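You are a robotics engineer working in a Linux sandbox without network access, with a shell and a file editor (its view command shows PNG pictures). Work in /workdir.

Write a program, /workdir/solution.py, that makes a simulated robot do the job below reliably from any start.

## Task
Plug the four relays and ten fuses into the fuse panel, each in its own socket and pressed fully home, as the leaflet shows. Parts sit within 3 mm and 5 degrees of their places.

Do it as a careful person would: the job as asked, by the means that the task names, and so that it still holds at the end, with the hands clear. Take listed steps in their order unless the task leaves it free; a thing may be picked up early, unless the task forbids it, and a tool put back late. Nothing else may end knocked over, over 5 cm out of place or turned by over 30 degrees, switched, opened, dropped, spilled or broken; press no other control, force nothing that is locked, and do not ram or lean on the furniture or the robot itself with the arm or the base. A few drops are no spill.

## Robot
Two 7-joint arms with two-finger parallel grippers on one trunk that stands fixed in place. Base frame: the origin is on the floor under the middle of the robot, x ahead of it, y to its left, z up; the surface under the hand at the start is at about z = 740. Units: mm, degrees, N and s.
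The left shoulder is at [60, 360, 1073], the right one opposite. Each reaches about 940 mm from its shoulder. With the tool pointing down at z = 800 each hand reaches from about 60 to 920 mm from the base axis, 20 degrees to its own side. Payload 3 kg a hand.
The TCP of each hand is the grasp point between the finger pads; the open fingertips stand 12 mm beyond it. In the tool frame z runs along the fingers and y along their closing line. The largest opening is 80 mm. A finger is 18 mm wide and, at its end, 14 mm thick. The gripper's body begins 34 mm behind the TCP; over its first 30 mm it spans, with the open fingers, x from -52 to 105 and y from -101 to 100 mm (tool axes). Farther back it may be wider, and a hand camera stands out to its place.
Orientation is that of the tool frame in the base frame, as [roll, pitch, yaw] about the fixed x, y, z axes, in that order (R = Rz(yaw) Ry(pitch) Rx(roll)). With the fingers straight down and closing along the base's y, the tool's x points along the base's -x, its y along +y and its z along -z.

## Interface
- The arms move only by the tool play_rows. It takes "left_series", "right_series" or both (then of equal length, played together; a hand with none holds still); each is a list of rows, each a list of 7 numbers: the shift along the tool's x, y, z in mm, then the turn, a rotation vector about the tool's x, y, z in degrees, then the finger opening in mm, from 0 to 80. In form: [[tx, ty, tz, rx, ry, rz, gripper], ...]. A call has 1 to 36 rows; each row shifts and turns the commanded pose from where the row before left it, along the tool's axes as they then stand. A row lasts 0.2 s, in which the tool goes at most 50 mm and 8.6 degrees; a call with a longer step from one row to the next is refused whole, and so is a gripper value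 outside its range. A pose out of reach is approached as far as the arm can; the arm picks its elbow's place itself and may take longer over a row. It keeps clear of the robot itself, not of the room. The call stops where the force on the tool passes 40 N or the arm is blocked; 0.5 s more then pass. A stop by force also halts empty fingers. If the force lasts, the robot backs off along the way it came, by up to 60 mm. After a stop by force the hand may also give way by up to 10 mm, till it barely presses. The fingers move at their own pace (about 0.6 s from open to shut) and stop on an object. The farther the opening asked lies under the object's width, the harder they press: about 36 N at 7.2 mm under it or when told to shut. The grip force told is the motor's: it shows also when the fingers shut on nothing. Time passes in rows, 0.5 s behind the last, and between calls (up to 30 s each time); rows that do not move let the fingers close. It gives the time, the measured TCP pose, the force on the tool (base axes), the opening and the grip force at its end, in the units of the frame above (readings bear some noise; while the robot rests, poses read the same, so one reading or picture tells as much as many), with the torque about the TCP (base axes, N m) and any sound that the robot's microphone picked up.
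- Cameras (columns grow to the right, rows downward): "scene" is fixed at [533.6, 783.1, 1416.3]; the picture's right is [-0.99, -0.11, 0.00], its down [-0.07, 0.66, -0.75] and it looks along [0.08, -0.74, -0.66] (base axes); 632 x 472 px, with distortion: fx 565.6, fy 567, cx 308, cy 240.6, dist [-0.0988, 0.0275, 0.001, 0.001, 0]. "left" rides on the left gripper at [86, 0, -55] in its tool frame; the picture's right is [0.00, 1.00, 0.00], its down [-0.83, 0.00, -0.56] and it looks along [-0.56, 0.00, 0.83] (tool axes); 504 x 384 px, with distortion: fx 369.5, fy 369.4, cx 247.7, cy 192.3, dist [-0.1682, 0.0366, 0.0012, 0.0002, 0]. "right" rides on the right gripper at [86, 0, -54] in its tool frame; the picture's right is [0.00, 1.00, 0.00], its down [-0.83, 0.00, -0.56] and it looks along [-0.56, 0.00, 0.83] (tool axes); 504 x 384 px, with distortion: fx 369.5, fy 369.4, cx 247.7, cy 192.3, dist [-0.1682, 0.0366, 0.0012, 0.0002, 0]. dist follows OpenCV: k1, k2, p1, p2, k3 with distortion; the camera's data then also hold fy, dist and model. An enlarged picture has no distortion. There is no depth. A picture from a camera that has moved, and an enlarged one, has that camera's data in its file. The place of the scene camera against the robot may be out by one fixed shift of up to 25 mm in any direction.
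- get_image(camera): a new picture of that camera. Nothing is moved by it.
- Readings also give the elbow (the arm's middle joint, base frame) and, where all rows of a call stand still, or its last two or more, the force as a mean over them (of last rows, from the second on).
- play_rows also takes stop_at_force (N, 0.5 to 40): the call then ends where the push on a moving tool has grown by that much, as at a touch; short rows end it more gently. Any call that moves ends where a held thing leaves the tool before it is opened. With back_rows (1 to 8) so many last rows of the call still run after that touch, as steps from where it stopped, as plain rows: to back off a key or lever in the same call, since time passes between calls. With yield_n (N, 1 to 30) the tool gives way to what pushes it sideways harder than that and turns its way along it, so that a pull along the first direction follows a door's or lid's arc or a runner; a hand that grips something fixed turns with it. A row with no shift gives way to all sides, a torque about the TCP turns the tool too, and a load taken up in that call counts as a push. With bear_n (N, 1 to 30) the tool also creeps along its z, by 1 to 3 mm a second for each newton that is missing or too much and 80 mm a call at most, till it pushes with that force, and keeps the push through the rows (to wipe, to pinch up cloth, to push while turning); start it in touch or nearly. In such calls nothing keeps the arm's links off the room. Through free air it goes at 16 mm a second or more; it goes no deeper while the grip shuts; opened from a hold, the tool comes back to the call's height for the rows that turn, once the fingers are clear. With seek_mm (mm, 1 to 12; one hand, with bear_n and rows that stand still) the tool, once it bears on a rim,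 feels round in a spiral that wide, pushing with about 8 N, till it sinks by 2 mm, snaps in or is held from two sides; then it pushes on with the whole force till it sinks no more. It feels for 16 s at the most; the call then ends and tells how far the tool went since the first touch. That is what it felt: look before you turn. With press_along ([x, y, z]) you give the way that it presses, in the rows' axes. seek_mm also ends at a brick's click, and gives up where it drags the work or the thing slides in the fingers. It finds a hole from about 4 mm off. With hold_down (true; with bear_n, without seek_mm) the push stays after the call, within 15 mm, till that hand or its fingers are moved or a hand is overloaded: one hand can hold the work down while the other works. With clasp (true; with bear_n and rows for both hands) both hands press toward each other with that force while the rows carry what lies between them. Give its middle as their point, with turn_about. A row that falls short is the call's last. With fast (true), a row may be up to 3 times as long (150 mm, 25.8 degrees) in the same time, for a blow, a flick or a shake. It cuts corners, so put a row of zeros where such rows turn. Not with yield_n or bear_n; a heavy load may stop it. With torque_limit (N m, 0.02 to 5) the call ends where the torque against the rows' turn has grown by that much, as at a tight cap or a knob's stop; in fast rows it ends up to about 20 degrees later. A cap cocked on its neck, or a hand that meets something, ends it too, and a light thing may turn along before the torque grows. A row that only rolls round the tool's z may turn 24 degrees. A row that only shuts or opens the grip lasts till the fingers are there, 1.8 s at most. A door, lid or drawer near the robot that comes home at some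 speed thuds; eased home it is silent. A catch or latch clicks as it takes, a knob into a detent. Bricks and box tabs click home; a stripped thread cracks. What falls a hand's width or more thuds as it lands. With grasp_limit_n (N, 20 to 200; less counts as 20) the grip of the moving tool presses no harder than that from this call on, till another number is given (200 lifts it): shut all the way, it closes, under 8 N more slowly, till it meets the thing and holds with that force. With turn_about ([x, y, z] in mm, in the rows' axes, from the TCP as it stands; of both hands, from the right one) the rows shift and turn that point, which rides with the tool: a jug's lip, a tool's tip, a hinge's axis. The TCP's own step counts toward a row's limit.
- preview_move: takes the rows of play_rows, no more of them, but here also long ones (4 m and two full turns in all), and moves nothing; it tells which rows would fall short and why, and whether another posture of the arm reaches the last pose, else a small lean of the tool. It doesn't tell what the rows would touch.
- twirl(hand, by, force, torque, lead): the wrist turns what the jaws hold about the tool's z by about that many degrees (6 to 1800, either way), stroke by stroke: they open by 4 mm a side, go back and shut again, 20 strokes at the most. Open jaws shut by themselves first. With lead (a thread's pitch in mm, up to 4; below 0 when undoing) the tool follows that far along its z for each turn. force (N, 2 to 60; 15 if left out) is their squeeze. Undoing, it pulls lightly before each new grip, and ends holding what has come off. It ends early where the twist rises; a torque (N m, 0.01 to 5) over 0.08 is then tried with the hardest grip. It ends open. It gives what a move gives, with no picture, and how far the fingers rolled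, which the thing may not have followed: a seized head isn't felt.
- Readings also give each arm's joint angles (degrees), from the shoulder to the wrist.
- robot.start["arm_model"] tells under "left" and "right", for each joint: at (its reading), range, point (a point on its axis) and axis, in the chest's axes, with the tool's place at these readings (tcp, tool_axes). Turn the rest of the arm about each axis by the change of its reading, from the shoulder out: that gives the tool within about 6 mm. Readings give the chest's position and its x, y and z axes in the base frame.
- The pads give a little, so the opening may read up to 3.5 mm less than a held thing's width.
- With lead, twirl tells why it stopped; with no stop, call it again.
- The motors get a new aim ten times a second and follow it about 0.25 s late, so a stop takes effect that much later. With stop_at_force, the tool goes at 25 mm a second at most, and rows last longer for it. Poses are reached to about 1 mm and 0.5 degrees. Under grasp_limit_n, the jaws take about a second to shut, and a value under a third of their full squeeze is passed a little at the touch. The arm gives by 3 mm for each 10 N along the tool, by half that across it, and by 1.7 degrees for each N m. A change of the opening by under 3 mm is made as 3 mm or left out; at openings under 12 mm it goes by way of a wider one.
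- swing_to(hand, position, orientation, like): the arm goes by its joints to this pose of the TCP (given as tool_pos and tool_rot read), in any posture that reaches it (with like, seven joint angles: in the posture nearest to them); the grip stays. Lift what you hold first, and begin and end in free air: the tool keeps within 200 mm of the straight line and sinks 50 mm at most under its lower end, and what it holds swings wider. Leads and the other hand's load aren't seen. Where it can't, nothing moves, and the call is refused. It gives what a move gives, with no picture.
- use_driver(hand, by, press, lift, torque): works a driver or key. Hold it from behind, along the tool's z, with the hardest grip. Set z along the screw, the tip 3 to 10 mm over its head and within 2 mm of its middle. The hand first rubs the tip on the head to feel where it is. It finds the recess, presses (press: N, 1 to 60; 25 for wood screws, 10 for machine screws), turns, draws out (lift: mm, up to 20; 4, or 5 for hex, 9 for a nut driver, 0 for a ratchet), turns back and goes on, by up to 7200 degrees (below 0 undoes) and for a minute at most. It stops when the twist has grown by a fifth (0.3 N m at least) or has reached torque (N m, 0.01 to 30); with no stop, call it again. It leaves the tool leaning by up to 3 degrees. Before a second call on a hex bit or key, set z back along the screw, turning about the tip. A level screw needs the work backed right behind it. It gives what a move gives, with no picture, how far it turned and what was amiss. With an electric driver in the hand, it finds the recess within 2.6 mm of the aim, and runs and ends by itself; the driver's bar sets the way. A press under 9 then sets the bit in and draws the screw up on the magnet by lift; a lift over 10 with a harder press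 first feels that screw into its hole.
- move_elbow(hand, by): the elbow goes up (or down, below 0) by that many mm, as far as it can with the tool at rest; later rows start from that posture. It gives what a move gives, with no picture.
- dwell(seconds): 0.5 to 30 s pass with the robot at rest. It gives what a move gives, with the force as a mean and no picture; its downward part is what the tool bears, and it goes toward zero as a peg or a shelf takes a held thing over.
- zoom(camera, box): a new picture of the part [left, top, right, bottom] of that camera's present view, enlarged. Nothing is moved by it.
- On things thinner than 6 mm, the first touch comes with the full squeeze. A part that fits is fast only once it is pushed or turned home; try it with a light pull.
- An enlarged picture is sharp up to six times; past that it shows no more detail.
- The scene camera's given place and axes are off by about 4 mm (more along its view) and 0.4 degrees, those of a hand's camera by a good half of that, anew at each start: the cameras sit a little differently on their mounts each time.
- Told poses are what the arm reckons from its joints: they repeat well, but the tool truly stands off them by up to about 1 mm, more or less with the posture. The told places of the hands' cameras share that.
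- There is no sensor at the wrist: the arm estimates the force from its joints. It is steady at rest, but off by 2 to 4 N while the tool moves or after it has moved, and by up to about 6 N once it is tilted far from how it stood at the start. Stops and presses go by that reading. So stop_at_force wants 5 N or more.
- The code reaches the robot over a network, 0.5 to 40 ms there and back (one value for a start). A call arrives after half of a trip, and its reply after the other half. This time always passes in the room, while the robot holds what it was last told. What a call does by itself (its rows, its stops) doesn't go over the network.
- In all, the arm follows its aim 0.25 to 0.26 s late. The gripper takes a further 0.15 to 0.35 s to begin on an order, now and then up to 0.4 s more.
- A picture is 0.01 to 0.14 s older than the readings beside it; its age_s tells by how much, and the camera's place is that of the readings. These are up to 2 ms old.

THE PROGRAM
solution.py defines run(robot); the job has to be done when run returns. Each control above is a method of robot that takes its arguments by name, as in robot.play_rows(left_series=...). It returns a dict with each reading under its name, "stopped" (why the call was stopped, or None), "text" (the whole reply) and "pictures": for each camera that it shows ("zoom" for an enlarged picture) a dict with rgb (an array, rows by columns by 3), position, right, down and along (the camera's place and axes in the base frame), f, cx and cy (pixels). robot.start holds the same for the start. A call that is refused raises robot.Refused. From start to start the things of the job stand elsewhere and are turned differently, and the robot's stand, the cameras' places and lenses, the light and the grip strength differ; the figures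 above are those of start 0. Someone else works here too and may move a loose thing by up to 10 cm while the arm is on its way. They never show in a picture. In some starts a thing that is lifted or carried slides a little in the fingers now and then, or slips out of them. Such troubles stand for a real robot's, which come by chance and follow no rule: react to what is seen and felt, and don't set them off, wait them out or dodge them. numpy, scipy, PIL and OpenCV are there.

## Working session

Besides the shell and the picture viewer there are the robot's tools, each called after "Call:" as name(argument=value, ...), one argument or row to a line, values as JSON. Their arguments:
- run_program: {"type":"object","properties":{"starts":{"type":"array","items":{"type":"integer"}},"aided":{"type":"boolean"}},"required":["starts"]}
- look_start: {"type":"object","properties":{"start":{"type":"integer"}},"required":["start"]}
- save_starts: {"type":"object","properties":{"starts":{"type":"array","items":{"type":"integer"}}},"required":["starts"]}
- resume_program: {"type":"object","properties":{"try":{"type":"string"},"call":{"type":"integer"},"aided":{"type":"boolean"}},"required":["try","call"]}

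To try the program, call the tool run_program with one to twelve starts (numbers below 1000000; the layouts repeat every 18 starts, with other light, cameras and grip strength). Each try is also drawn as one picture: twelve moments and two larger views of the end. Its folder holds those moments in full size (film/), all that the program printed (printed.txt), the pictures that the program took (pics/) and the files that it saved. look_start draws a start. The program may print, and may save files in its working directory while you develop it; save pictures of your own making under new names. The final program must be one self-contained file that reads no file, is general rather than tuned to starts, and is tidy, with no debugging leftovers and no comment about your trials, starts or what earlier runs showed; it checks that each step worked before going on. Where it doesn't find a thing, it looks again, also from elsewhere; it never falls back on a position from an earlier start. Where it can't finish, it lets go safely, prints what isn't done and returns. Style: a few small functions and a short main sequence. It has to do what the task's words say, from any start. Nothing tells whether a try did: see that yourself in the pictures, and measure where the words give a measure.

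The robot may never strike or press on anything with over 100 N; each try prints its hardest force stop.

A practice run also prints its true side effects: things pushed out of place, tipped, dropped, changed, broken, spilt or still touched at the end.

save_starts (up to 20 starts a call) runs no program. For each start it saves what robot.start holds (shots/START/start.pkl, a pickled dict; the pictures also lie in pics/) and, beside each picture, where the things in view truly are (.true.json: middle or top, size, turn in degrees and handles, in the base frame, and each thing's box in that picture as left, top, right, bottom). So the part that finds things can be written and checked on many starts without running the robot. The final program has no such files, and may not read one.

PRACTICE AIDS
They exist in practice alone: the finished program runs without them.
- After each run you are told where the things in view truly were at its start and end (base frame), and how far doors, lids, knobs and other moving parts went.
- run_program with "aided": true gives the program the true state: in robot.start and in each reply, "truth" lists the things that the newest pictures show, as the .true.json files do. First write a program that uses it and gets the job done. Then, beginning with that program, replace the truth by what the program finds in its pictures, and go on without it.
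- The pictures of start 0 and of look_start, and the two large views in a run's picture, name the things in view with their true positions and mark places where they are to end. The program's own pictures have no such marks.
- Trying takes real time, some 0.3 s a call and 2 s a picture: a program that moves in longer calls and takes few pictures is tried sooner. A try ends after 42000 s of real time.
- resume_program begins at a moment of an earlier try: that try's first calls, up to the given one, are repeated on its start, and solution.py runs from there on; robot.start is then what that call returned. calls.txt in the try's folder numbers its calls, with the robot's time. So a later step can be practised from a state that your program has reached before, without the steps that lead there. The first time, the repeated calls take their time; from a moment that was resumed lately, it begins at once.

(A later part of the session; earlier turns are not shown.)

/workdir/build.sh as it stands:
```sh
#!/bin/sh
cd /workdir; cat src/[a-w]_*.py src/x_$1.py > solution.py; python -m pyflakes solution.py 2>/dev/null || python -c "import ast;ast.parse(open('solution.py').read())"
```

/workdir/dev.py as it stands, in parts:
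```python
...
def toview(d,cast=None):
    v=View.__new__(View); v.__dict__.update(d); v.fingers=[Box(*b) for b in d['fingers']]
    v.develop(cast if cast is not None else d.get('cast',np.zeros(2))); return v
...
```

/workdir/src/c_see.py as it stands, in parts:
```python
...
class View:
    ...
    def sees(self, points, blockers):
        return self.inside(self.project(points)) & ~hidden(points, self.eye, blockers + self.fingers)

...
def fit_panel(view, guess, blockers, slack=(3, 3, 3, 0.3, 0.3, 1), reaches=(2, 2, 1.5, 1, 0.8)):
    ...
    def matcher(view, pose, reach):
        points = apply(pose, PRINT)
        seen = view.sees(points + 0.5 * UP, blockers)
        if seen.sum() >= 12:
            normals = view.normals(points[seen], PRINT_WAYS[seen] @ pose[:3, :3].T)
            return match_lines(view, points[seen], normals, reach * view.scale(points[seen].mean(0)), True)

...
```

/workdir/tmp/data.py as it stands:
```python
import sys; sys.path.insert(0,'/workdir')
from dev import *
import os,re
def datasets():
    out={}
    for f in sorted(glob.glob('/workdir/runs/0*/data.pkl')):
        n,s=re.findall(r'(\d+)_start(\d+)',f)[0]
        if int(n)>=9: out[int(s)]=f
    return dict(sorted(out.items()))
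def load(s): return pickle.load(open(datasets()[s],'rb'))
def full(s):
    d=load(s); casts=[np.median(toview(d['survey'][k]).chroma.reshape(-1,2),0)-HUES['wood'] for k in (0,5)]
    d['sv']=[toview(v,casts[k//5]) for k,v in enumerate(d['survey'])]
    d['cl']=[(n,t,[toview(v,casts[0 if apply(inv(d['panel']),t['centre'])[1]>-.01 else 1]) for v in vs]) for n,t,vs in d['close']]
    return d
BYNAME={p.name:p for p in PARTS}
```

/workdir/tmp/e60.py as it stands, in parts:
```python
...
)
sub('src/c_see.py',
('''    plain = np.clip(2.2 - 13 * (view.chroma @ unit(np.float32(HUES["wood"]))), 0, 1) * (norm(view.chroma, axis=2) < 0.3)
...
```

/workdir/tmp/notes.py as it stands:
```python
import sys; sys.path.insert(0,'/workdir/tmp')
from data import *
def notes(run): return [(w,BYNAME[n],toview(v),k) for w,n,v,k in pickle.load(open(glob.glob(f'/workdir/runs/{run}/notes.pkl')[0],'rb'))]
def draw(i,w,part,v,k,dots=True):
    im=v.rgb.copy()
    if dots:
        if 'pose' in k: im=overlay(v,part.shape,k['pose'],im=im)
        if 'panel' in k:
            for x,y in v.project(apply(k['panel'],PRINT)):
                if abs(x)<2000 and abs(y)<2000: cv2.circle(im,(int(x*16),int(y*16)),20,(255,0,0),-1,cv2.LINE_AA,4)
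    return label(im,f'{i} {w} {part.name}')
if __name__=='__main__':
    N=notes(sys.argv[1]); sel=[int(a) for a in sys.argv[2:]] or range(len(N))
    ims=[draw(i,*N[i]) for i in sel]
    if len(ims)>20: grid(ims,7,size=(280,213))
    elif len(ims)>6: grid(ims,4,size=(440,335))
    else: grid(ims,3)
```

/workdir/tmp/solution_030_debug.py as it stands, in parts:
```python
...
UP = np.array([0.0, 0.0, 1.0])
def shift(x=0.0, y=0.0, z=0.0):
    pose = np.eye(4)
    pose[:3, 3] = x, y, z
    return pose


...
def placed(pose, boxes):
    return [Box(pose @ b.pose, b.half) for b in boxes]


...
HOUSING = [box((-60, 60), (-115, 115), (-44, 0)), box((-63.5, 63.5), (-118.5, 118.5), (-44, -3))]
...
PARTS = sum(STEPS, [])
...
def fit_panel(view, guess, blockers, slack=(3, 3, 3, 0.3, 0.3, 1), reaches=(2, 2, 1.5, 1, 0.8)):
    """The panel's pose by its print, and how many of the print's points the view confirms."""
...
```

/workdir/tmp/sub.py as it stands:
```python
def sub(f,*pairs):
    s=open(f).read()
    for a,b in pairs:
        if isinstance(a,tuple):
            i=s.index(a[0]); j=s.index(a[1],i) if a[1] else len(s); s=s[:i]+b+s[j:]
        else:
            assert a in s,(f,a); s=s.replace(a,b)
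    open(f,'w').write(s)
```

View /workdir/runs/031_start3010/film.png

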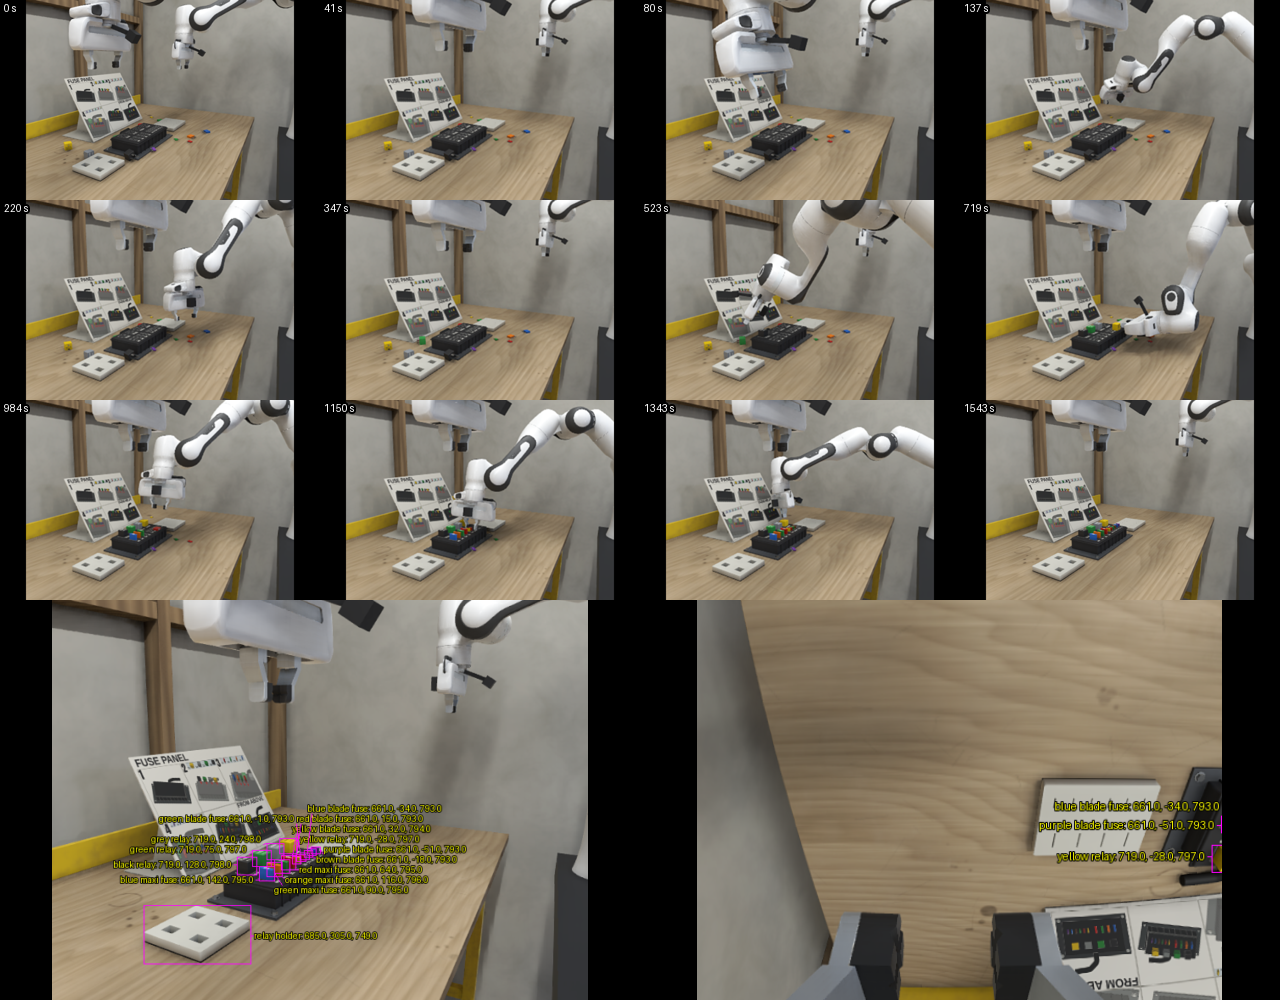

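```bash
cd /workdir; ./build.sh full; tail -12 solution.py
```

```text
    if self.stopped and 'touch' not in self.stopped and 'grown' not in self.stopped: log('    stop:',self.stopped[:90],self.force)
Arm.read=read
def note(what,part,view,**k):
    NOTES.append((what,part.name,keep(view),k)); 
    if what!='survey': log('    note',len(NOTES)-1)
_run=run
def run(robot):
    np.set_printoptions(precision=2,suppress=True,linewidth=200)
    try: _run(robot)
    except Exception as e:
        log('CRASH',traceback.format_exc()); print('CRASH',repr(e))
    pickle.dump(NOTES,open('notes.pkl','wb'))
```

Call:
run_program(
  starts=[3010,3009],
)

```text
start 3010: the program ran to its end; ended at 1430 s after 902 calls; force stops 0; side effects: none; picture: runs/032_start3010/film.png
truly, at the start (base frame, mm): black relay middle [630.0, 205.0, 758.0], turned 90.0 degrees; green relay middle [779.0, 105.0, 757.0], turned 0.0 degrees; grey relay middle [774.0, 265.0, 754.0], turned -11.0 degrees; yellow relay middle [895.0, 253.0, 754.0], turned 150.0 degrees; blue maxi fuse middle [486.0, -215.0, 744.0], turned 49.0 degrees; orange maxi fuse middle [520.0, -115.0, 744.0], turned 162.0 degrees; green maxi fuse middle [765.0, -279.0, 744.0], turned -3.0 degrees; red maxi fuse middle [822.0, -166.0, 744.0], turned -73.0 degrees; yellow blade fuse middle [848.0, -324.0, 743.0], turned -124.0 degrees; red blade fuse middle [510.0, -56.0, 743.0], turned 73.0 degrees; green blade fuse middle [569.0, -57.0, 743.0], turned -129.0 degrees; brown blade fuse middle [803.0, -112.0, 743.0], turned -68.0 degrees; purple blade fuse middle [601.0, 97.0, 747.0], turned 180.0 degrees; fuse holder middle [685.0, -225.0, 749.0], turned -90.0 degrees; relay holder middle [685.0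, 305.0, 749.0], turned -90.0 degrees; leaflet middle [963.0, -51.0, 873.0], turned -87.0 degrees
truly, at the end (base frame, mm): black relay middle [719.0, 128.0, 798.0], turned -90.0 degrees; green relay middle [719.0, 76.0, 797.0], turned -90.0 degrees; grey relay middle [719.0, 23.0, 798.0], turned -90.0 degrees; yellow relay middle [719.0, -28.0, 797.0], turned -90.0 degrees; blue maxi fuse middle [661.0, 142.0, 796.0], turned -90.0 degrees; orange maxi fuse middle [661.0, 116.0, 795.0], turned -90.0 degrees; green maxi fuse middle [661.0, 90.0, 795.0], turned -90.0 degrees; red maxi fuse middle [661.0, 64.0, 795.0], turned -90.0 degrees; yellow blade fuse middle [661.0, 32.0, 794.0], turned -90.0 degrees; red blade fuse middle [661.0, 15.0, 793.0], turned -90.0 degrees; green blade fuse middle [661.0, -1.0, 793.0], turned -90.0 degrees; brown blade fuse middle [661.0, -18.0, 793.0], turned -90.0 degrees; blue blade fuse middle [661.0, -34.0, 794.0], turned -90.0 degrees; purple blade fuse middle [661.0, -51.0, 793.0], turned -90.0 degrees; relay holder middle [685.0, 305.0, 749.0], turned -90.0 degrees
All relays and fuses are home.

start 3009: the program ran to its end; ended at 1602 s after 1084 calls; force stops 0; side effects: none; picture: runs/032_start3009/film.png
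truly, at the start (base frame, mm): black relay middle [771.0, -80.0, 759.0], turned 0.0 degrees; green relay middle [548.0, 291.0, 754.0], turned -1.0 degrees; grey relay middle [613.0, 157.0, 758.0], turned 66.0 degrees; yellow relay middle [843.0, 212.0, 754.0], turned -10.0 degrees; blue maxi fuse middle [684.0, -141.0, 750.0], turned -101.0 degrees; orange maxi fuse middle [712.0, -453.0, 744.0], turned -84.0 degrees; green maxi fuse middle [881.0, -364.0, 744.0], turned -100.0 degrees; red maxi fuse middle [510.0, -61.0, 744.0], turned 1.0 degrees; yellow blade fuse middle [609.0, -76.0, 749.0], turned 163.0 degrees; red blade fuse middle [799.0, -326.0, 743.0], turned -165.0 degrees; green blade fuse middle [521.0, -135.0, 743.0], turned 85.0 degrees; brown blade fuse middle [493.0, -180.0, 743.0], turned -84.0 degrees; blue blade fuse middle [538.0, 5.0, 743.0], turned 176.0 degrees; purple blade fuse middle [515.0, -283.0, 743.0], turned 110.0 degrees; relay holder middle [685.0, 255.0, 749.0], turned -90.0 degrees; leaflet middle [933.0, -50.0, 873.0], turned -84.0 degrees
truly, at the end (base frame, mm): black relay middle [719.0, 78.0, 797.0], turned -90.0 degrees; green relay middle [719.0, 26.0, 797.0], turned -90.0 degrees; grey relay middle [719.0, -26.0, 798.0], turned -90.0 degrees; yellow relay middle [719.0, -78.0, 798.0], turned -90.0 degrees; blue maxi fuse middle [661.0, 92.0, 796.0], turned -90.0 degrees; orange maxi fuse middle [661.0, 66.0, 795.0], turned -90.0 degrees; green maxi fuse middle [661.0, 40.0, 796.0], turned -90.0 degrees; red maxi fuse middle [661.0, 14.0, 796.0], turned -90.0 degrees; yellow blade fuse middle [661.0, -18.0, 793.0], turned 90.0 degrees; red blade fuse middle [661.0, -35.0, 794.0], turned -90.0 degrees; green blade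 fuse middle [661.0, -51.0, 794.0], turned -90.0 degrees; brown blade fuse middle [661.0, -68.0, 793.0], turned -90.0 degrees; blue blade fuse middle [661.0, -84.0, 793.0], turned -90.0 degrees; purple blade fuse middle [661.0, -101.0, 793.0], turned -90.0 degrees
grey relay: it is not well between the fingers; trying again
orange maxi fuse: it is not where it was; trying again
All relays and fuses are home.
```

```bash
cd /workdir; cp tmp/final_v1.py solution.py; grep -E "probe|push|press|RESULT|TROUBLE|pick |drag " runs/032_start3009/log.txt | cut -c1-150 | head -130
```

```text
290 pick black relay right lean 10.04 w 27.9 7.58 [773.21 -83.3  766.05]
316 pick black relay right lean 80.0 w 27.9 4.5 [633.73 -55.92 806.25]
351  probe (0.4, 0) [ 0.2  -1.68] depth 5.56 [-1.2 -1.1 13.4]
356  push [ 0.09 -1.62  0.55  0.16 -0.62 -0.11] [-0.6 -1.6 22.1] True 27.9
359 RESULT black relay True
366 pick green relay left lean 0.0 w 27.9 4.5 [538.97 291.   758.71]
395 pick green relay right lean 80.0 w 27.9 4.5 [636.86 -56.33 806.25]
426  probe (0.4, 0) [-0.09 -0.72] depth 5.05 [ 0.6 -0.2 12.3]
431  push [ 0.17 -0.89  0.06  0.22 -0.29  0.01] [-1.  -2.5 18.3] True 27.9
435 RESULT green relay True
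442 pick grey relay left lean 17.02 w 27.9 4.5 [597.88 165.51 762.84]
470 pick grey relay right lean 80.0 w 27.9 4.5 [637.39 -56.52 806.25]
482 TROUBLE grey relay it is not well between the fingers 
491 pick grey relay right lean 80.0 w 27.9 4.5 [634.03 -58.11 806.25]
531  probe (0.4, 0) [0.16 0.1 ] depth -0.28 [ 1.9  2.4 12.6]
531  push [ 0.16  0.1  11.29  0.36 -0.3  -0.15] [ 1.9  2.4 12.6] False 27.9
539  probe (1.3, 0) [-0.02 -1.73] depth 5.12 [-0.8 -1.1 12.7]
543  push [ 0.22 -1.67  1.29  0.46 -0.5  -0.18] [-1.1 -2.1 19. ] True 27.9
547 RESULT grey relay True
553 pick yellow relay left lean 0.0 w 27.9 4.5 [831.68 213.91 763.21]
584 pick yellow relay right lean 80.0 w 27.9 4.5 [636.61 -56.19 806.25]
615  probe (0.4, 0) [ 0.12 -0.61] depth 5.11 [ 1.   1.1 13.7]
620  push [ 0.08 -0.64  0.5   0.28 -0.82  0.06] [ 1.7  1.8 20.6] True 27.9
623 RESULT yellow relay True
626 RESULT black relay True
626 RESULT green relay True
626 RESULT grey relay True
626 RESULT yellow relay True
626 pick blue maxi fuse right lean 0.0 w 33.95 4.5 [ 681.95 -147.41  758.98]
653 pick blue maxi fuse right lean 80.0 w 28.9 4.5 [634.47 -56.65 801.93]
692  probe (0.4, 0) [-0.08 -0.01] depth 7.99 [-1.1  1.4 13.9]
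694  push [ 0.07  0.06  1.25 -0.43  0.41  0.14] [ 0.3  2.1 14.3] True 28.3
697 RESULT blue maxi fuse True
697 pick orange maxi fuse right lean 0.0 w 28.9 4.5 [ 711.56 -449.05  752.96]
704 TROUBLE orange maxi fuse it is not where it was 
741 pick orange maxi fuse right lean 0.0 w 28.9 4.5 [ 747.08 -507.37  752.96]
777 pick orange maxi fuse right lean 80.0 w 28.9 4.5 [634.49 -56.45 801.93]
813  probe (0.4, 0) [-0.38  0.37] depth 7.78 [-0.5 -1.2 13.5]
816  push [-0.13  0.71  0.64 -0.17  0.47  0.02] [ 1.  1. 15.] True 28.3
819 RESULT orange maxi fuse True
839 drag green maxi fuse right 80 [ 834.52 -359.08  760.66 -127.28  127.28    0.  ] [-69.28 -40.     0.  ] True [ 0.68 -0.02 -0.56]
850 pick green maxi fuse right lean 0.0 w 28.9 4.5 [ 811.04 -400.22  752.96]
875 pick green maxi fuse right lean 80.0 w 28.9 4.5 [634.85 -55.74 801.93]
910  probe (0.4, 0) [-0.16 -0.35] depth 7.5 [-1.5  1.  12.4]
913  push [-0.19 -0.05  1.16 -0.54  0.5  -0.05] [ 0.8  1.1 14.3] True 28.3
916 RESULT green maxi fuse True
916 pick red maxi fuse right lean 0.0 w 28.9 4.5 [504.34 -61.5  752.96]
941 pick red maxi fuse right lean 80.0 w 28.9 4.5 [634.89 -56.11 801.93]
974  probe (0.4, 0) [0.07 0.12] depth 7.89 [ 0.1  2.9 12.6]
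977  push [ 0.11  0.32  0.98 -0.65  0.46 -0.29] [ 0.5  3.2 14.8] True 28.3
981 RESULT red maxi fuse True
983 RESULT black relay True
983 RESULT green relay True
983 RESULT grey relay True
983 RESULT yellow relay True
983 RESULT blue maxi fuse True
983 RESULT orange maxi fuse True
983 RESULT green maxi fuse True
983 RESULT red maxi fuse True
989 pick yellow blade fuse left lean 0.0 w 19.2 6.06 [599.88 -75.43 758.98]
1010 pick yellow blade fuse left lean 80.0 w 18.9 4.5 [625.7  -56.71 801.93]
1040  probe (0.4, 0) [0.12 0.08] depth 1.34 [-0.5 -0.8 14.1]
1044  push [-0.06  0.22  0.72 -0.39 -0.49  0.06] [ 1.6 -2.3 17.7] True 18.1
1048 RESULT yellow blade fuse True
1052 pick red blade fuse right lean 0.0 w 18.9 4.5 [ 802.79 -325.31  752.96]
1075 pick red blade fuse right lean 80.0 w 18.9 4.5 [625.74 -55.81 801.93]
1105  probe (0.4, 0) [-0.02  0.68] depth -0.33 [ 1.2  0.4 14.3]
1105  push [-0.02  0.68  7.17 -0.37  0.39 -0.19] [ 1.2  0.4 14.3] False 18.1
1111  probe (1.3, 0) [-0.27  1.56] depth -0.23 [-2.3 -0.3 12.5]
1111  push [-0.27  1.56  7.04 -0.07  0.2  -0.26] [-2.3 -0.3 12.5] False 18.1
1117  probe (-0.5, 0) [-0.09 -0.62] depth -0.03 [-0.9  0.8 12.2]
1117  push [-0.09 -0.62  6.87 -0.37  0.29 -0.17] [-0.9  0.8 12.2] False 18.1
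1126  probe (0.4, 0) [-0.36  0.28] depth -0.28 [ 1.  -0.5 13.6]
1126  push [-0.36  0.28  7.13 -0.44  0.31 -0.28] [ 1.  -0.5 13.6] False 18.1
1132  probe (0.4, 0.8) [0.57 0.56] depth -0.18 [-0.9 -0.5 14.8]
1132  push [ 0.57  0.56  6.99 -0.14  0.21 -0.27] [-0.9 -0.5 14.8] False 18.1
1138  probe (0.4, -0.8) [-1.21  0.31] depth 0.02 [ 0.4 -0.6 12.7]
1138  push [-1.21  0.31  6.82 -0.34  0.51 -0.21] [ 0.4 -0.6 12.7] False 18.1
1148  probe (0.9, 0) [-0.34  0.88] depth 1.86 [ 1.  -0.1 13.5]
1153  push [-0.15  0.59 -0.5  -0.47  0.68  0.16] [ 2.2  1.8 20.4] True 18.1
1156 RESULT red blade fuse True
1229 pick green blade fuse right lean 0.0 w 18.9 4.5 [ 520.14 -137.32  752.96]
1256 pick green blade fuse right lean 80.0 w 18.9 4.5 [625.53 -56.18 801.93]
1286  probe (0.4, 0) [0.21 0.22] depth 0.13 [ 0.5  3.  14.2]
1286  push [ 0.21  0.22  6.72 -0.4   0.39 -0.06] [ 0.5  3.  14.2] False 18.1
1293  probe (1.3, 0) [-0.03  0.98] depth 0.13 [-0.1  0.6 14. ]
1293  push [-0.03  0.98  6.69 -0.2   0.19 -0.02] [-0.1  0.6 14. ] False 18.1
1299  probe (-0.5, 0) [-0.17 -0.29] depth 0.13 [ 0.1 -0.4 13.5]
1299  push [-0.17 -0.29  6.68 -0.1   0.29 -0.14] [ 0.1 -0.4 13.5] False 18.1
1309  probe (0.4, 0) [-0.28  0.55] depth 0.1 [ 0.9  1.6 14.9]
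1309  push [-0.28  0.55  6.77 -0.61  0.3  -0.3 ] [ 0.9  1.6 14.9] False 18.1
1315  probe (0.4, 0.8) [0.99 0.33] depth -0.2 [-1.6 -1.4 12.6]
1315  push [ 0.99  0.33  7.04 -0.31  0.4  -0.32] [-1.6 -1.4 12.6] False 18.1
1321  probe (0.4, -0.8) [-0.99  0.46] depth 0.0 [ 0.5  1.  15.6]
1321  push [-0.99  0.46  6.87 -0.61  0.2   0.22] [ 0.5  1.  15.6] False 18.1
1330  probe (0.9, 0) [0.01 0.93] depth 0.05 [ 1.1  0.3 13.6]
1330  push [ 0.01  0.93  6.79 -0.31  0.24  0.13] [ 1.1  0.3 13.6] False 18.1
1336  probe (2.1, 0) [0.1  2.31] depth 1.55 [ 0.2 -1.1 12.9]
1343  push [ 0.12  2.55 -2.52 -0.21  0.54 -0.02] [ 2.7  2.1 20.8] True 18.3
1346 RESULT green blade fuse True
1346 pick brown blade fuse right lean 0.0 w 18.9 4.5 [ 491.48 -175.84  752.96]
1368 pick brown blade fuse right lean 80.0 w 18.9 4.5 [626.14 -55.64 801.93]
1397  probe (0.4, 0) [0.05 0.3 ] depth -0.19 [-1.6 -0.2 13.1]
1397  push [ 0.05  0.3   7.04 -0.4   0.15  0.07] [-1.6 -0.2 13.1] False 17.8
1403  probe (1.3, 0) [-0.01  1.24] depth 0.21 [ 1.4  2.7 15.5]
1403  push [-0.01  1.24  6.63 -0.3   0.35  0.03] [ 1.4  2.7 15.5] False 17.8
1410  probe (-0.5, 0) [-0.08 -0.23] depth 0.11 [ 0.3 -0.3 15.2]
1410  push [-0.08 -0.23  6.76 -0.5   0.25  0.05] [ 0.3 -0.3 15.2] False 17.8
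1419  probe (0.4, 0) [0.11 0.51] depth -0.08 [ 1.4 -0.9 13.9]
1419  push [ 0.11  0.51  6.94 -0.46  0.3  -0.03] [ 1.4 -0.9 13.9] False 17.8
1425  probe (0.4, 0.8) [0.64 0.7 ] depth -0.18 [-1.  -1.3 15.6]
1425  push [ 0.64  0.7   7.01 -0.17  0.5  -0.06] [-1.  -1.3 15.6] False 17.8
1432  probe (0.4, -0.8) [-0.96  0.32] depth 0.32 [ 0.   1.5 15.6]
1432  push [-0.96  0.32  6.54 -0.46  0.2  -0.01] [ 0.   1.5 15.6] False 17.8
1442  probe (0.9, 0) [0.27 0.53] depth 1.7 [ 0.   1.4 13.3]
1446  push [ 0.1   0.7   0.76 -0.49  0.5   0.16] [ 0.6  1.4 18.7] True 17.8
1449 RESULT brown blade fuse True
1449 pick blue blade fuse right lean 0.0 w 18.9 4.5 [538.32   4.84 752.96]
1472 pick blue blade fuse right lean 80.0 w 18.9 4.5 [625.95 -56.12 801.93]
1501  probe (0.4, 0) [-0.08  0.27] depth -0.02 [-0.5  1.8 16. ]
1501  push [-0.08  0.27  6.87 -0.38  0.22  0.11] [-0.5  1.8 16. ] False 18.1
1507  probe (1.3, 0) [0.19 1.83] depth 1.58 [ 1.2 -1.5 13.4]
1514  push [ 0.21  0.68 -0.69 -0.68  0.62  0.14] [ 0.3  0.8 27.6] False 18.3
1530  press -0.87 [ 0.6 -2.6 22.6] snap
1533 RESULT blue blade fuse True
1533 pick purple blade fuse right lean 0.0 w 18.9 4.5 [ 514.82 -285.63  752.96]
1556 pick purple blade fuse right lean 80.0 w 18.9 4.5 [625.77 -56.19 801.93]
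1587  probe (0.4, 0) [0.13 0.4 ] depth 1.88 [ 1.1  0.6 13.4]
1591  push [-0.35  0.67  0.68 -0.33  0.8  -0.02] [ 1.8  0.5 19.4] True 17.8
1594 RESULT purple blade fuse True
```

```bash
cd /workdir; python - <<'E'
import itertools
for r in ('031','032'):
    L=[l.split() for l in open(f'runs/{r}_start3010/calls.txt')]
    out=[]
    for k,g in itertools.groupby(L,key=lambda l:l[3]):
        g=list(g); 
        out.append((k[0].upper() if k!='play_rows' else 'p')+(str(len(g)) if len(g)>1 else '')+(f'@{g[0][0]}' if k=='play_rows' and len(g)>9 else ''))
    print(r,' '.join(out)); print()
E
grep -E "RESULT|drag " runs/032_start3010/log.txt | cut -c1-130
```

```text
031 S2 Z S p3 S Z S Z S Z2 S Z S Z S Z S Z S Z S2 p3 S Z S Z S Z2 S Z S Z S Z S Z S Z S Z S Z S Z S Z S Z S2 Z S Z S Z S Z S Z S Z p S Z S Z S Z S Z S Z S Z S Z S Z S Z S Z S Z S Z S Z S Z S Z S Z S Z S Z S Z S Z S Z S Z S Z S Z S Z S Z S3 Z S3 Z S Z S Z S2 Z S Z S2 p Z p4 S2 p4 S Z S3 p Z p4 S2 p2 Z p19@170 S Z S Z S Z S Z S Z S Z p S Z S Z S2 Z S Z S Z S Z S Z S Z S Z S p Z p4 S2 p4 S Z S3 p Z p4 S4 p2 Z p20@252 S2 p Z p4 S2 p4 S Z S3 p Z p4 S4 p2 Z p19@304 S2 p Z p4 S3 p4 S Z S2 p Z p4 S4 p2 Z p19@355 S Z S p Z p4 S2 p4 S2 p Z p5 S4 p2 Z p18@405 S p Z p4 S2 p4 S2 p Z p5 S4 p2 Z p19@452 S2 p Z p4 S2 p4 S2 p Z p5 S4 p2 Z p19@501 S2 p Z p4 S2 p4 S3 p Z p5 S4 p2 Z p18@551 S Z S p Z p4 S3 p4 S3 p Z p4 S4 p2 Z p18@601 S p Z p4 S2 p4 S2 p Z p5 S4 p2 Z p16@648 S2 p Z p4 S2 p4 S3 p Z p5 S4 p2 Z p17@695 S3 p Z p4 S2 p4 S2 p Z p5 S4 p2 Z p37@743 S2 p4 S Z S Z S p Z p4 S2 p4 S2 p Z p4 S4 p2 Z p17@818 S p S p4 S2 Z S Z S Z S Z S Z S Z S2 p Z p5 S2 p4 S3 p Z p5 S4 p2 Z p16@887 S Z S2

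032 S2 Z S p3 S Z S Z S Z2 S Z S Z S Z S Z S Z S2 p3 S Z S Z S Z2 S Z S Z S Z S Z S Z S Z S Z S Z S Z S Z S2 Z S Z S Z S Z S Z S Z S Z S Z S Z S Z S Z S Z S Z S Z S Z S Z S Z S Z S Z S Z S Z S Z S Z S Z S Z S Z S Z S Z S Z S Z S Z S Z S Z S3 Z S3 Z S Z S Z S p Z p4 S2 p4 S Z S3 p Z p4 S3 p2 Z p19@166 Z S2 p Z p5 S2 p4 S Z S3 p Z p4 S3 p2 Z p20@218 Z S2 p Z p4 S2 p4 S Z S3 p Z p4 S4 p2 Z p20@271 Z S2 p Z p4 S3 p4 S Z S3 p Z p4 S4 p2 Z p19@325 Z S Z S p Z p4 S2 p4 S2 p Z p4 S4 p2 Z p18@375 Z S p Z p4 S2 p4 S2 p Z p5 S4 p2 Z p19@423 Z S2 p Z p4 S2 p4 S2 p Z p5 S4 p2 Z p18@473 Z S2 p Z p4 S2 p4 S4 p Z p4 S4 p2 Z p17@523 Z S Z S p Z p5 S3 p4 S3 p Z p4 S4 p2 Z p30@574 Z S p Z p4 S2 p4 S2 p Z p4 S4 p2 Z p17@633 Z S2 p Z p4 S2 p4 S3 p Z p4 S4 p2 Z p18@681 Z S3 p Z p4 S2 p4 S2 p Z p4 S4 p2 Z p32@730 Z p S2 p4 S Z S Z S p Z p4 S2 p4 S2 p Z p5 S2 p2 Z p15@801 Z S p S p4 S2 Z S Z S Z S Z S Z S Z S p Z p4 S p4 S Z S Z S p Z p4 S p4 S2 p Z p5 S4 p2 Z p17@881 Z S Z S2

365 RESULT black relay True
440 RESULT green relay True
518 RESULT grey relay True
597 RESULT yellow relay True
601 RESULT black relay True
601 RESULT green relay True
601 RESULT grey relay True
601 RESULT yellow relay True
666 RESULT blue maxi fuse True
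733 RESULT orange maxi fuse True
801 RESULT green maxi fuse True
865 RESULT red maxi fuse True
869 RESULT black relay True
869 RESULT green relay True
869 RESULT grey relay True
869 RESULT yellow relay True
869 RESULT blue maxi fuse True
869 RESULT orange maxi fuse True
869 RESULT green maxi fuse True
869 RESULT red maxi fuse True
949 RESULT yellow blade fuse True
1009 RESULT red blade fuse True
1074 RESULT green blade fuse True
1154 RESULT brown blade fuse True
1179 drag blue blade fuse right 0 [761.93 -39.18 763.19   0.   180.     0.  ] [ -0. -80.   0.] True [ 0.27 -0.32  1.01]
1253 RESULT blue blade fuse True
1283 drag purple blade fuse left 80 [587.41  49.01 765.11  23.49 178.46  -0.  ] [-77.27  20.71   0.  ] False [-0.11 -0.11 -1.81]
1421 RESULT purple blade fuse True
```

```bash
cd /workdir; export OMP_NUM_THREADS=1 OPENBLAS_NUM_THREADS=1; grep -E "cal |cast " runs/032_start3009/log.txt | cut -c1-200; awk '$1>=1090 && $1<=1450' runs/032_start3009/log.txt | grep -E "sight|ref|note|shut|probe" | cut -c1-150; cat tmp/t30.py
```

```text
20 cal [ 88.2    0.02 -51.21 -26.93 -26.93  87.02] [684.42  -1.44 789.63  -0.     0.01  -0.01]
35 cast [0. 0.] False [0. 0. 0. 0. 0.]
54 cal [ 88.53  -1.47 -58.28 -26.95 -26.64  87.13] [684.65  -0.08 790.28  -0.     0.     0.05]
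69 cast [-0.04 -0.03] False [0. 0. 0. 0. 0.]
1100  ref [ 0.76  0.16 -1.14] [0.9 0.3 2.8]
1100  sight [ 0.19  1.35 -0.37] part [-0.15  0.86  0.77 -0.45  0.11  0.05] 0.44 0.87
1100     note 94
1105  probe (0.4, 0) [-0.02  0.68] depth -0.33 [ 1.2  0.4 14.3]
1111  probe (1.3, 0) [-0.27  1.56] depth -0.23 [-2.3 -0.3 12.5]
1117  probe (-0.5, 0) [-0.09 -0.62] depth -0.03 [-0.9  0.8 12.2]
1121  ref [-0.02  0.08 -0.32] [1.  0.6 1.2]
1121  sight [-0.03  1.37 -0.28] part [ 0.07 -0.06  0.04 -0.98  0.02 -0.03] 0.43 0.85
1121     note 95
1126  probe (0.4, 0) [-0.36  0.28] depth -0.28 [ 1.  -0.5 13.6]
1132  probe (0.4, 0.8) [0.57 0.56] depth -0.18 [-0.9 -0.5 14.8]
1138  probe (0.4, -0.8) [-1.21  0.31] depth 0.02 [ 0.4 -0.6 12.7]
1142  ref [ 0.61  0.48 -0.19] [0.  0.9 2.4]
1142  sight [-0.05 -1.27 -0.47] part [-0.01 -0.76 -0.28 -0.1  -0.14 -0.04] 0.41 0.84
1142     note 96
1148  probe (0.9, 0) [-0.34  0.88] depth 1.86 [ 1.  -0.1 13.5]
1156     note 97
1213     note 98
1213     note 99
1229     note 100
1229     note 101
1239     note 102
1245  shut 17.8 [-4.78  0.    8.61]
1263     note 103
1269  shut 18.1 [-4.63 -0.   17.47]
1281  ref [ 0.51 -0.24 -0.6 ] [0.1 0.7 1.8]
1281  sight [-0.16  1.73 -0.36] part [-0.1   0.46  0.27 -0.28  0.05  0.07] 0.46 0.88
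1281     note 104
1286  probe (0.4, 0) [0.21 0.22] depth 0.13 [ 0.5  3.  14.2]
1293  probe (1.3, 0) [-0.03  0.98] depth 0.13 [-0.1  0.6 14. ]
1299  probe (-0.5, 0) [-0.17 -0.29] depth 0.13 [ 0.1 -0.4 13.5]
1303  ref [ 0.1   0.43 -0.76] [-0.2  0.2  2.5]
1303  sight [-0.41  1.73 -0.47] part [ 0.07  0.17  0.33 -0.1  -0.29 -0.16] 0.49 0.85
1303     note 105
1309  probe (0.4, 0) [-0.28  0.55] depth 0.1 [ 0.9  1.6 14.9]
1315  probe (0.4, 0.8) [0.99 0.33] depth -0.2 [-1.6 -1.4 12.6]
1321  probe (0.4, -0.8) [-0.99  0.46] depth 0.0 [ 0.5  1.  15.6]
1325  ref [ 0.1  -0.07 -0.44] [0.6 0.3 2.2]
1325  sight [-0.29  1.89 -0.42] part [ 0.01 -0.01  0.07  0.2  -0.05 -0.07] 0.43 0.82
1325     note 106
1330  probe (0.9, 0) [0.01 0.93] depth 0.05 [ 1.1  0.3 13.6]
1336  probe (2.1, 0) [0.1  2.31] depth 1.55 [ 0.2 -1.1 12.9]
1346     note 107
1352     note 108
1358  shut 17.8 [7.21 0.   8.69]
1376     note 109
1382  shut 18.1 [-4.72 -0.   17.7 ]
1392  ref [0.26 0.05 0.92] [ 0.  -0.2  2.8]
1392  sight [-0.29  1.85 -0.47] part [-0.14  0.7  -1.35 -0.07 -0.19 -0.01] 0.39 0.82
1392     note 110
1397  probe (0.4, 0) [0.05 0.3 ] depth -0.19 [-1.6 -0.2 13.1]
1403  probe (1.3, 0) [-0.01  1.24] depth 0.21 [ 1.4  2.7 15.5]
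1410  probe (-0.5, 0) [-0.08 -0.23] depth 0.11 [ 0.3 -0.3 15.2]
1414  ref [ 0.16  0.13 -0.53] [0.4 0.3 2.7]
1414  sight [-0.29  1.66 -0.49] part [ 0.11 -0.17  0.11 -0.26 -0.25 -0.05] 0.41 0.85
1414     note 111
1419  probe (0.4, 0) [0.11 0.51] depth -0.08 [ 1.4 -0.9 13.9]
1425  probe (0.4, 0.8) [0.64 0.7 ] depth -0.18 [-1.  -1.3 15.6]
1432  probe (0.4, -0.8) [-0.96  0.32] depth 0.32 [ 0.   1.5 15.6]
1436  ref [ 0.23  0.02 -0.46] [0.6 0.4 2.5]
1436  sight [-0.02 -1.37 -0.3 ] part [ 0.04 -0.06  0.16  0.05 -0.08 -0.03] 0.38 0.83
1436     note 112
1442  probe (0.9, 0) [0.27 0.53] depth 1.7 [ 0.   1.4 13.3]
1449     note 113
import sys; sys.path.insert(0,'/workdir/tmp')
from notes import *
ims=[]
for a in sys.argv[1:]:
    run,ks=a.split(':'); N=pickle.load(open(glob.glob(f'/workdir/runs/{run}/notes.pkl')[0],'rb'))
    for k in ks.split(','):
        i=int(k.rstrip('r')); w,n,v,kw=N[i]; ims.append(draw(i,w,BYNAME[n],toview(v),kw,not k.endswith('r')))
grid(ims,3 if len(ims)<7 else 4,size=(504,384) if len(ims)<7 else (420,320))
```

```bash
cd /workdir; export OMP_NUM_THREADS=1 OPENBLAS_NUM_THREADS=1; python tmp/t30.py 032_start3009:94,94r,96,104,111,112; cat tmp/notes.py | head -50
```

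```text
import sys; sys.path.insert(0,'/workdir/tmp')
from data import *
def notes(run): return [(w,BYNAME[n],toview(v),k) for w,n,v,k in pickle.load(open(glob.glob(f'/workdir/runs/{run}/notes.pkl')[0],'rb'))]
def draw(i,w,part,v,k,dots=True):
    im=v.rgb.copy()
    if dots:
        if 'pose' in k: im=overlay(v,part.shape,k['pose'],im=im)
        if 'panel' in k:
            for x,y in v.project(apply(k['panel'],PRINT)):
                if abs(x)<2000 and abs(y)<2000: cv2.circle(im,(int(x*16),int(y*16)),20,(255,0,0),-1,cv2.LINE_AA,4)
    return label(im,f'{i} {w} {part.name}')
if __name__=='__main__':
    N=notes(sys.argv[1]); sel=[int(a) for a in sys.argv[2:]] or range(len(N))
    ims=[draw(i,*N[i]) for i in sel]
    if len(ims)>20: grid(ims,7,size=(280,213))
    elif len(ims)>6: grid(ims,4,size=(440,335))
    else: grid(ims,3)
```

View /workdir/tmp/v.png

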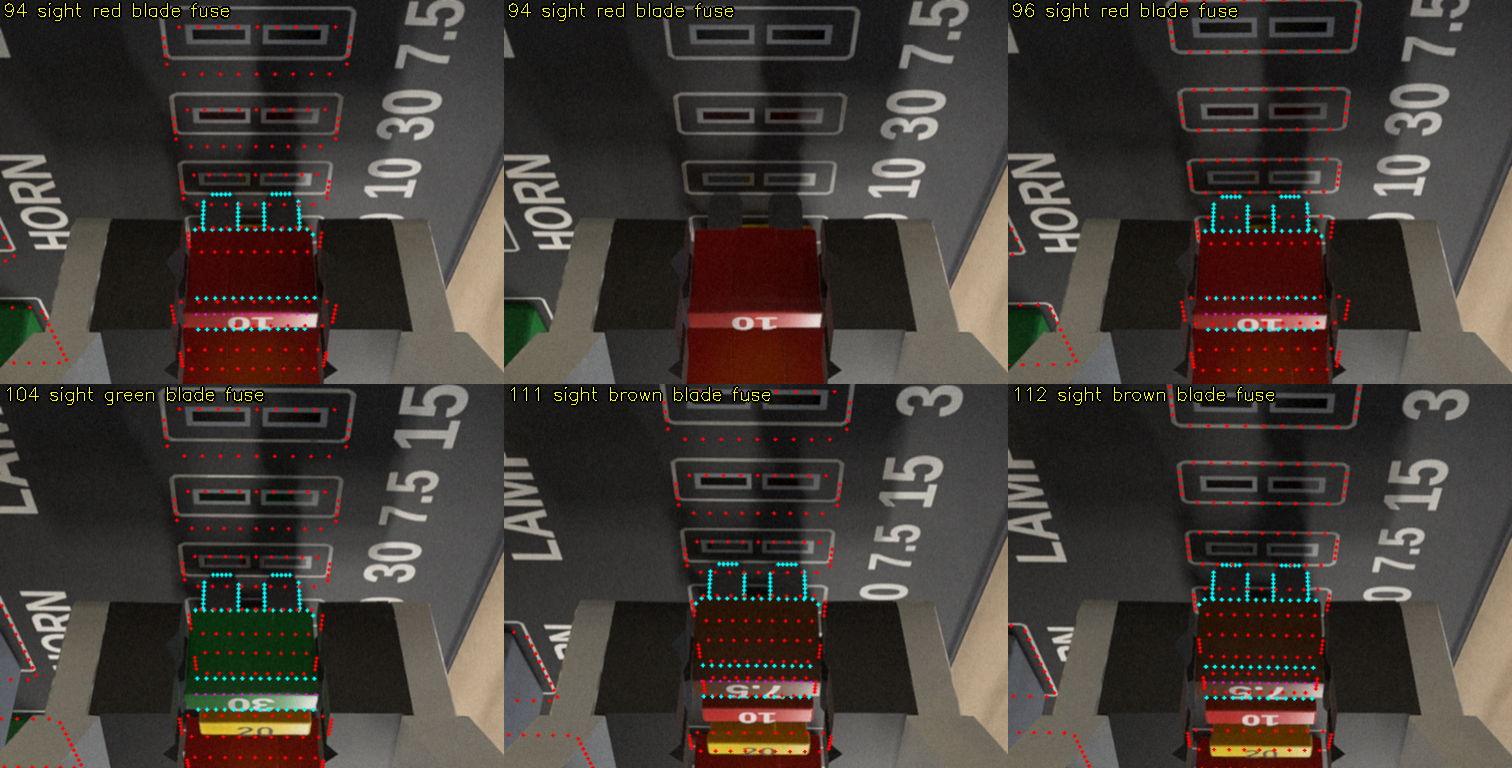

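```bash
cd /workdir; export OMP_NUM_THREADS=1 OPENBLAS_NUM_THREADS=1; cat > tmp/t51.py <<'E'
import sys; sys.path.insert(0,'/workdir/tmp')
from notes import *
from multiprocessing import Pool
def one(run):
    out=[]
    N=pickle.load(open(f'/workdir/runs/{run}/notes.pkl','rb'))
    for i,(w,n,v,k) in enumerate(N):
        if w!='sight' or 'panel0' not in k: continue
        part=BYNAME[n]; view=toview(v); P0=k['panel0']
        boxes=placed(P0,HOUSING)+[b for p in PARTS[:PARTS.index(part)] for b in placed(P0@p.socket,p.shape.boxes)]
        held=k['pose']; res=[]
        for d in [(0,0),(0,-1.5),(0,1.5),(-1.5,0),(1.5,0)]:
            p,sh,c=fit_panel(view,P0@shift(*d),boxes+placed(held,part.shape.boxes),(0.7,0.7,0.2,0.05,0.05,0.2),(1.2,1,0.8,0.5))
            res.append(np.r_[(p@part.socket)[:3,3]-(P0@part.socket)[:3,3],sh,c])
        out.append((run,i,n,np.array(res)))
    return out
if __name__=='__main__':
    import os
    runs=sorted(os.path.basename(os.path.dirname(f)) for f in glob.glob('/workdir/runs/0[23][0-9]_*/notes.pkl') if os.path.basename(os.path.dirname(f))[:3] in('022','023','029','030','032'))
    R=sum(Pool(2).map(one,runs),[]); pickle.dump(R,open('/workdir/tmp/sights.pkl','wb'))
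    np.set_printoptions(precision=2,suppress=True,linewidth=200)
    print(len(R))
    for run,i,n,r in R:
        b=r[:,3].argmax()
        if norm(r[b,:2]-r[0,:2])>0.5: print(run,i,n,'first',r[0],'best',b,r[b])
    sh=np.array([r[:,3].max() for *_,r in R]); print('best share pct',np.percentile(sh,[0,1,5,25,50]))
    m=[(r[:,3].max()-max([q[3] for q in r if norm(q[:2]-r[r[:,3].argmax(),:2])>1]+[0]),run,i,n) for run,i,n,r in R]; print(*sorted(m)[:12],sep='\n')
    off=np.array([r[r[:,3].argmax(),:2] for *_,r in R]); print(np.percentile(np.abs(off),[50,90,99,100],axis=0))
E
timeout 570 python tmp/t51.py
```

```text
551
030_start2001 71 green maxi fuse first [ 0.29 -0.77 -0.54  0.    0.  ] best 2 [ 0.22  3.96 -0.25  0.47 53.  ]
030_start2001 75 red maxi fuse first [-0.28 -0.26 -0.63  0.    0.  ] best 4 [ 1.5  -0.56 -0.37  0.67 36.  ]
030_start2001 88 green blade fuse first [-0.19 -0.79 -0.54  0.    0.  ] best 4 [ 3.16 -0.9  -0.45  0.68 63.  ]
030_start2009 50 green relay first [ 0.05  0.51  0.24  0.69 28.  ] best 1 [ 0.35 -0.32  0.75  0.97 28.  ]
030_start2011 56 grey relay first [-0.84 -0.    0.05  0.    0.  ] best 4 [ 1.5   0.19 -0.03  0.15 13.  ]
032_start3009 41 black relay first [ 0.52  0.   -0.3   0.61 23.  ] best 1 [ 0.54 -2.22 -0.38  1.   24.  ]
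032_start3009 46 green relay first [ 0.35 -0.99 -0.46  0.65 26.  ] best 1 [ 0.36 -1.91 -0.38  1.   27.  ]
032_start3009 54 grey relay first [ 0.13 -0.23 -0.36  0.52 23.  ] best 1 [ 0.14 -2.02 -0.39  1.   26.  ]
032_start3009 59 yellow relay first [-0.09 -0.61 -0.42  0.65 27.  ] best 1 [-0.07 -1.97 -0.39  1.   26.  ]
032_start3009 75 orange maxi fuse first [ 0.46 -1.56 -0.61  0.    0.  ] best 2 [ 0.42  3.1  -0.36  0.49 57.  ]
032_start3009 95 red blade fuse first [-0.04  1.37 -0.27  0.53 82.  ] best 1 [ 0.   -1.77 -0.39  1.   81.  ]
032_start3009 104 green blade fuse first [-0.01  1.66 -0.33  0.54 81.  ] best 1 [ 0.05 -1.52 -0.43  1.   85.  ]
032_start3009 105 green blade fuse first [-0.22  1.64 -0.44  0.53 84.  ] best 1 [-0.07 -1.81 -0.32  0.97 73.  ]
032_start3009 106 green blade fuse first [-0.1   1.8  -0.39  0.54 80.  ] best 1 [ 0.05 -1.53 -0.34  0.99 80.  ]
032_start3009 110 brown blade fuse first [ 0.01  1.76 -0.44  0.54 81.  ] best 1 [ 0.07 -1.27 -0.6   1.   75.  ]
032_start3009 116 blue blade fuse first [ 0.03  1.19 -0.19  0.5  54.  ] best 1 [ 0.02 -1.74 -0.44  0.99 60.  ]
best share pct [0.   0.52 0.91 1.   1.  ]
(np.float64(0.0), '023_start137', 95, 'green maxi fuse')
(np.float64(0.0), '030_start2009', 101, 'green maxi fuse')
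(np.float64(0.0566655695438385), '032_start3009', 75, 'orange maxi fuse')
(np.float64(0.1261923909187317), '030_start2011', 41, 'black relay')
(np.float64(0.1538461595773697), '030_start2011', 56, 'grey relay')
(np.float64(0.17423468828201294), '023_start122', 121, 'purple blade fuse')
(np.float64(0.17553037405014038), '030_start2000', 78, 'yellow blade fuse')
(np.float64(0.213789701461792), '030_start2001', 88, 'green blade fuse')
(np.float64(0.24998006224632263), '032_start3009', 111, 'brown blade fuse')
(np.float64(0.252632737159729), '022_start110', 96, 'purple blade fuse')
(np.float64(0.2697007656097412), '022_start116', 95, 'blue blade fuse')
(np.float64(0.27016258239746094), '029_start1032', 99, 'purple blade fuse')
[[0.35 0.42]
 [0.8  1.01]
 [1.29 1.95]
 [3.16 3.96]]
```

```bash
cd /workdir; export OMP_NUM_THREADS=1 OPENBLAS_NUM_THREADS=1; sed -n 1,12p tmp/data.py | cut -c1-170; python - <<'E'
import sys; sys.path.insert(0,'tmp')
from sub import sub
sub('src/c_see.py',('seen = view.sees(points + 0.5 * UP, blockers)','seen = view.sees(points + UP * max(0.5, 0.5 + guess[2, 3] - pose[2, 3]), blockers)'))
E
cp tmp/sights.pkl tmp/sights0.pkl; sed -i 's/b=r\[:,3\].argmax()/b=(r[:,3]-[0,.12,.12,.12,.12]).argmax()/' tmp/t51.py; timeout 570 python tmp/t51.py
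```

```text
import sys; sys.path.insert(0,'/workdir')
from dev import *
import os,re
def datasets():
    out={}
    for f in sorted(glob.glob('/workdir/runs/0*/data.pkl')):
        n,s=re.findall(r'(\d+)_start(\d+)',f)[0]
        if int(n)>=9: out[int(s)]=f
    return dict(sorted(out.items()))
def load(s): return pickle.load(open(datasets()[s],'rb'))
def full(s):
    d=load(s); casts=[np.median(toview(d['survey'][k]).chroma.reshape(-1,2),0)-HUES['wood'] for k in (0,5)]
551
030_start2009 50 green relay first [ 0.05  0.51  0.24  0.69 28.  ] best 1 [ 0.35 -0.32  0.75  0.97 28.  ]
030_start2011 56 grey relay first [-0.84 -0.    0.05  0.    0.  ] best 4 [ 1.5   0.19 -0.03  0.15 13.  ]
032_start3009 41 black relay first [ 0.51 -0.   -0.27  0.59 22.  ] best 1 [ 0.53 -2.26 -0.35  1.   23.  ]
032_start3009 46 green relay first [ 0.35 -0.99 -0.46  0.64 25.  ] best 1 [ 0.35 -1.95 -0.35  1.   26.  ]
032_start3009 54 grey relay first [ 0.13 -0.23 -0.36  0.52 23.  ] best 1 [ 0.15 -2.03 -0.37  1.   25.  ]
032_start3009 59 yellow relay first [-0.07  0.32 -0.35  0.6  26.  ] best 1 [-0.07 -1.97 -0.39  1.   26.  ]
032_start3009 94 red blade fuse first [ 0.19  1.35 -0.36  0.48 79.  ] best 1 [ 0.18 -1.63 -0.63  1.   84.  ]
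032_start3009 95 red blade fuse first [-0.04  1.38 -0.29  0.52 77.  ] best 1 [-0.04 -1.67 -0.47  1.   87.  ]
032_start3009 104 green blade fuse first [-0.01  1.66 -0.33  0.54 81.  ] best 1 [ 0.05 -1.52 -0.43  1.   85.  ]
032_start3009 105 green blade fuse first [-0.22  1.64 -0.44  0.55 80.  ] best 1 [-0.14 -1.58 -0.5   0.98 90.  ]
032_start3009 106 green blade fuse first [-0.1   1.8  -0.39  0.54 80.  ] best 1 [-0.02 -1.37 -0.48  1.   88.  ]
032_start3009 110 brown blade fuse first [ 0.01  1.76 -0.44  0.52 83.  ] best 1 [ 0.07 -1.26 -0.61  0.95 81.  ]
032_start3009 111 brown blade fuse first [-0.02  1.57 -0.44  0.54 81.  ] best 1 [ 0.03 -1.47 -0.57  1.   83.  ]
032_start3009 116 blue blade fuse first [ 0.03  1.19 -0.19  0.51 53.  ] best 1 [ 0.04 -1.78 -0.41  0.99 59.  ]
best share pct [0.   0.8  0.92 1.   1.  ]
(np.float64(0.0), '023_start137', 95, 'green maxi fuse')
(np.float64(0.0), '030_start2009', 101, 'green maxi fuse')
(np.float64(0.1261923909187317), '030_start2011', 41, 'black relay')
(np.float64(0.1538461595773697), '030_start2011', 56, 'grey relay')
(np.float64(0.17553037405014038), '030_start2000', 78, 'yellow blade fuse')
(np.float64(0.19357949495315552), '023_start122', 121, 'purple blade fuse')
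(np.float64(0.20518678426742554), '022_start113', 117, 'purple blade fuse')
(np.float64(0.23833853006362915), '029_start1032', 99, 'purple blade fuse')
(np.float64(0.2657207250595093), '030_start1999', 126, 'purple blade fuse')
(np.float64(0.2703348994255066), '029_start124', 109, 'purple blade fuse')
(np.float64(0.28106486797332764), '030_start2012', 116, 'purple blade fuse')
(np.float64(0.2823876738548279), '022_start110', 96, 'purple blade fuse')
[[0.35 0.41]
 [0.79 0.99]
 [1.21 1.88]
 [1.5  2.26]]
```

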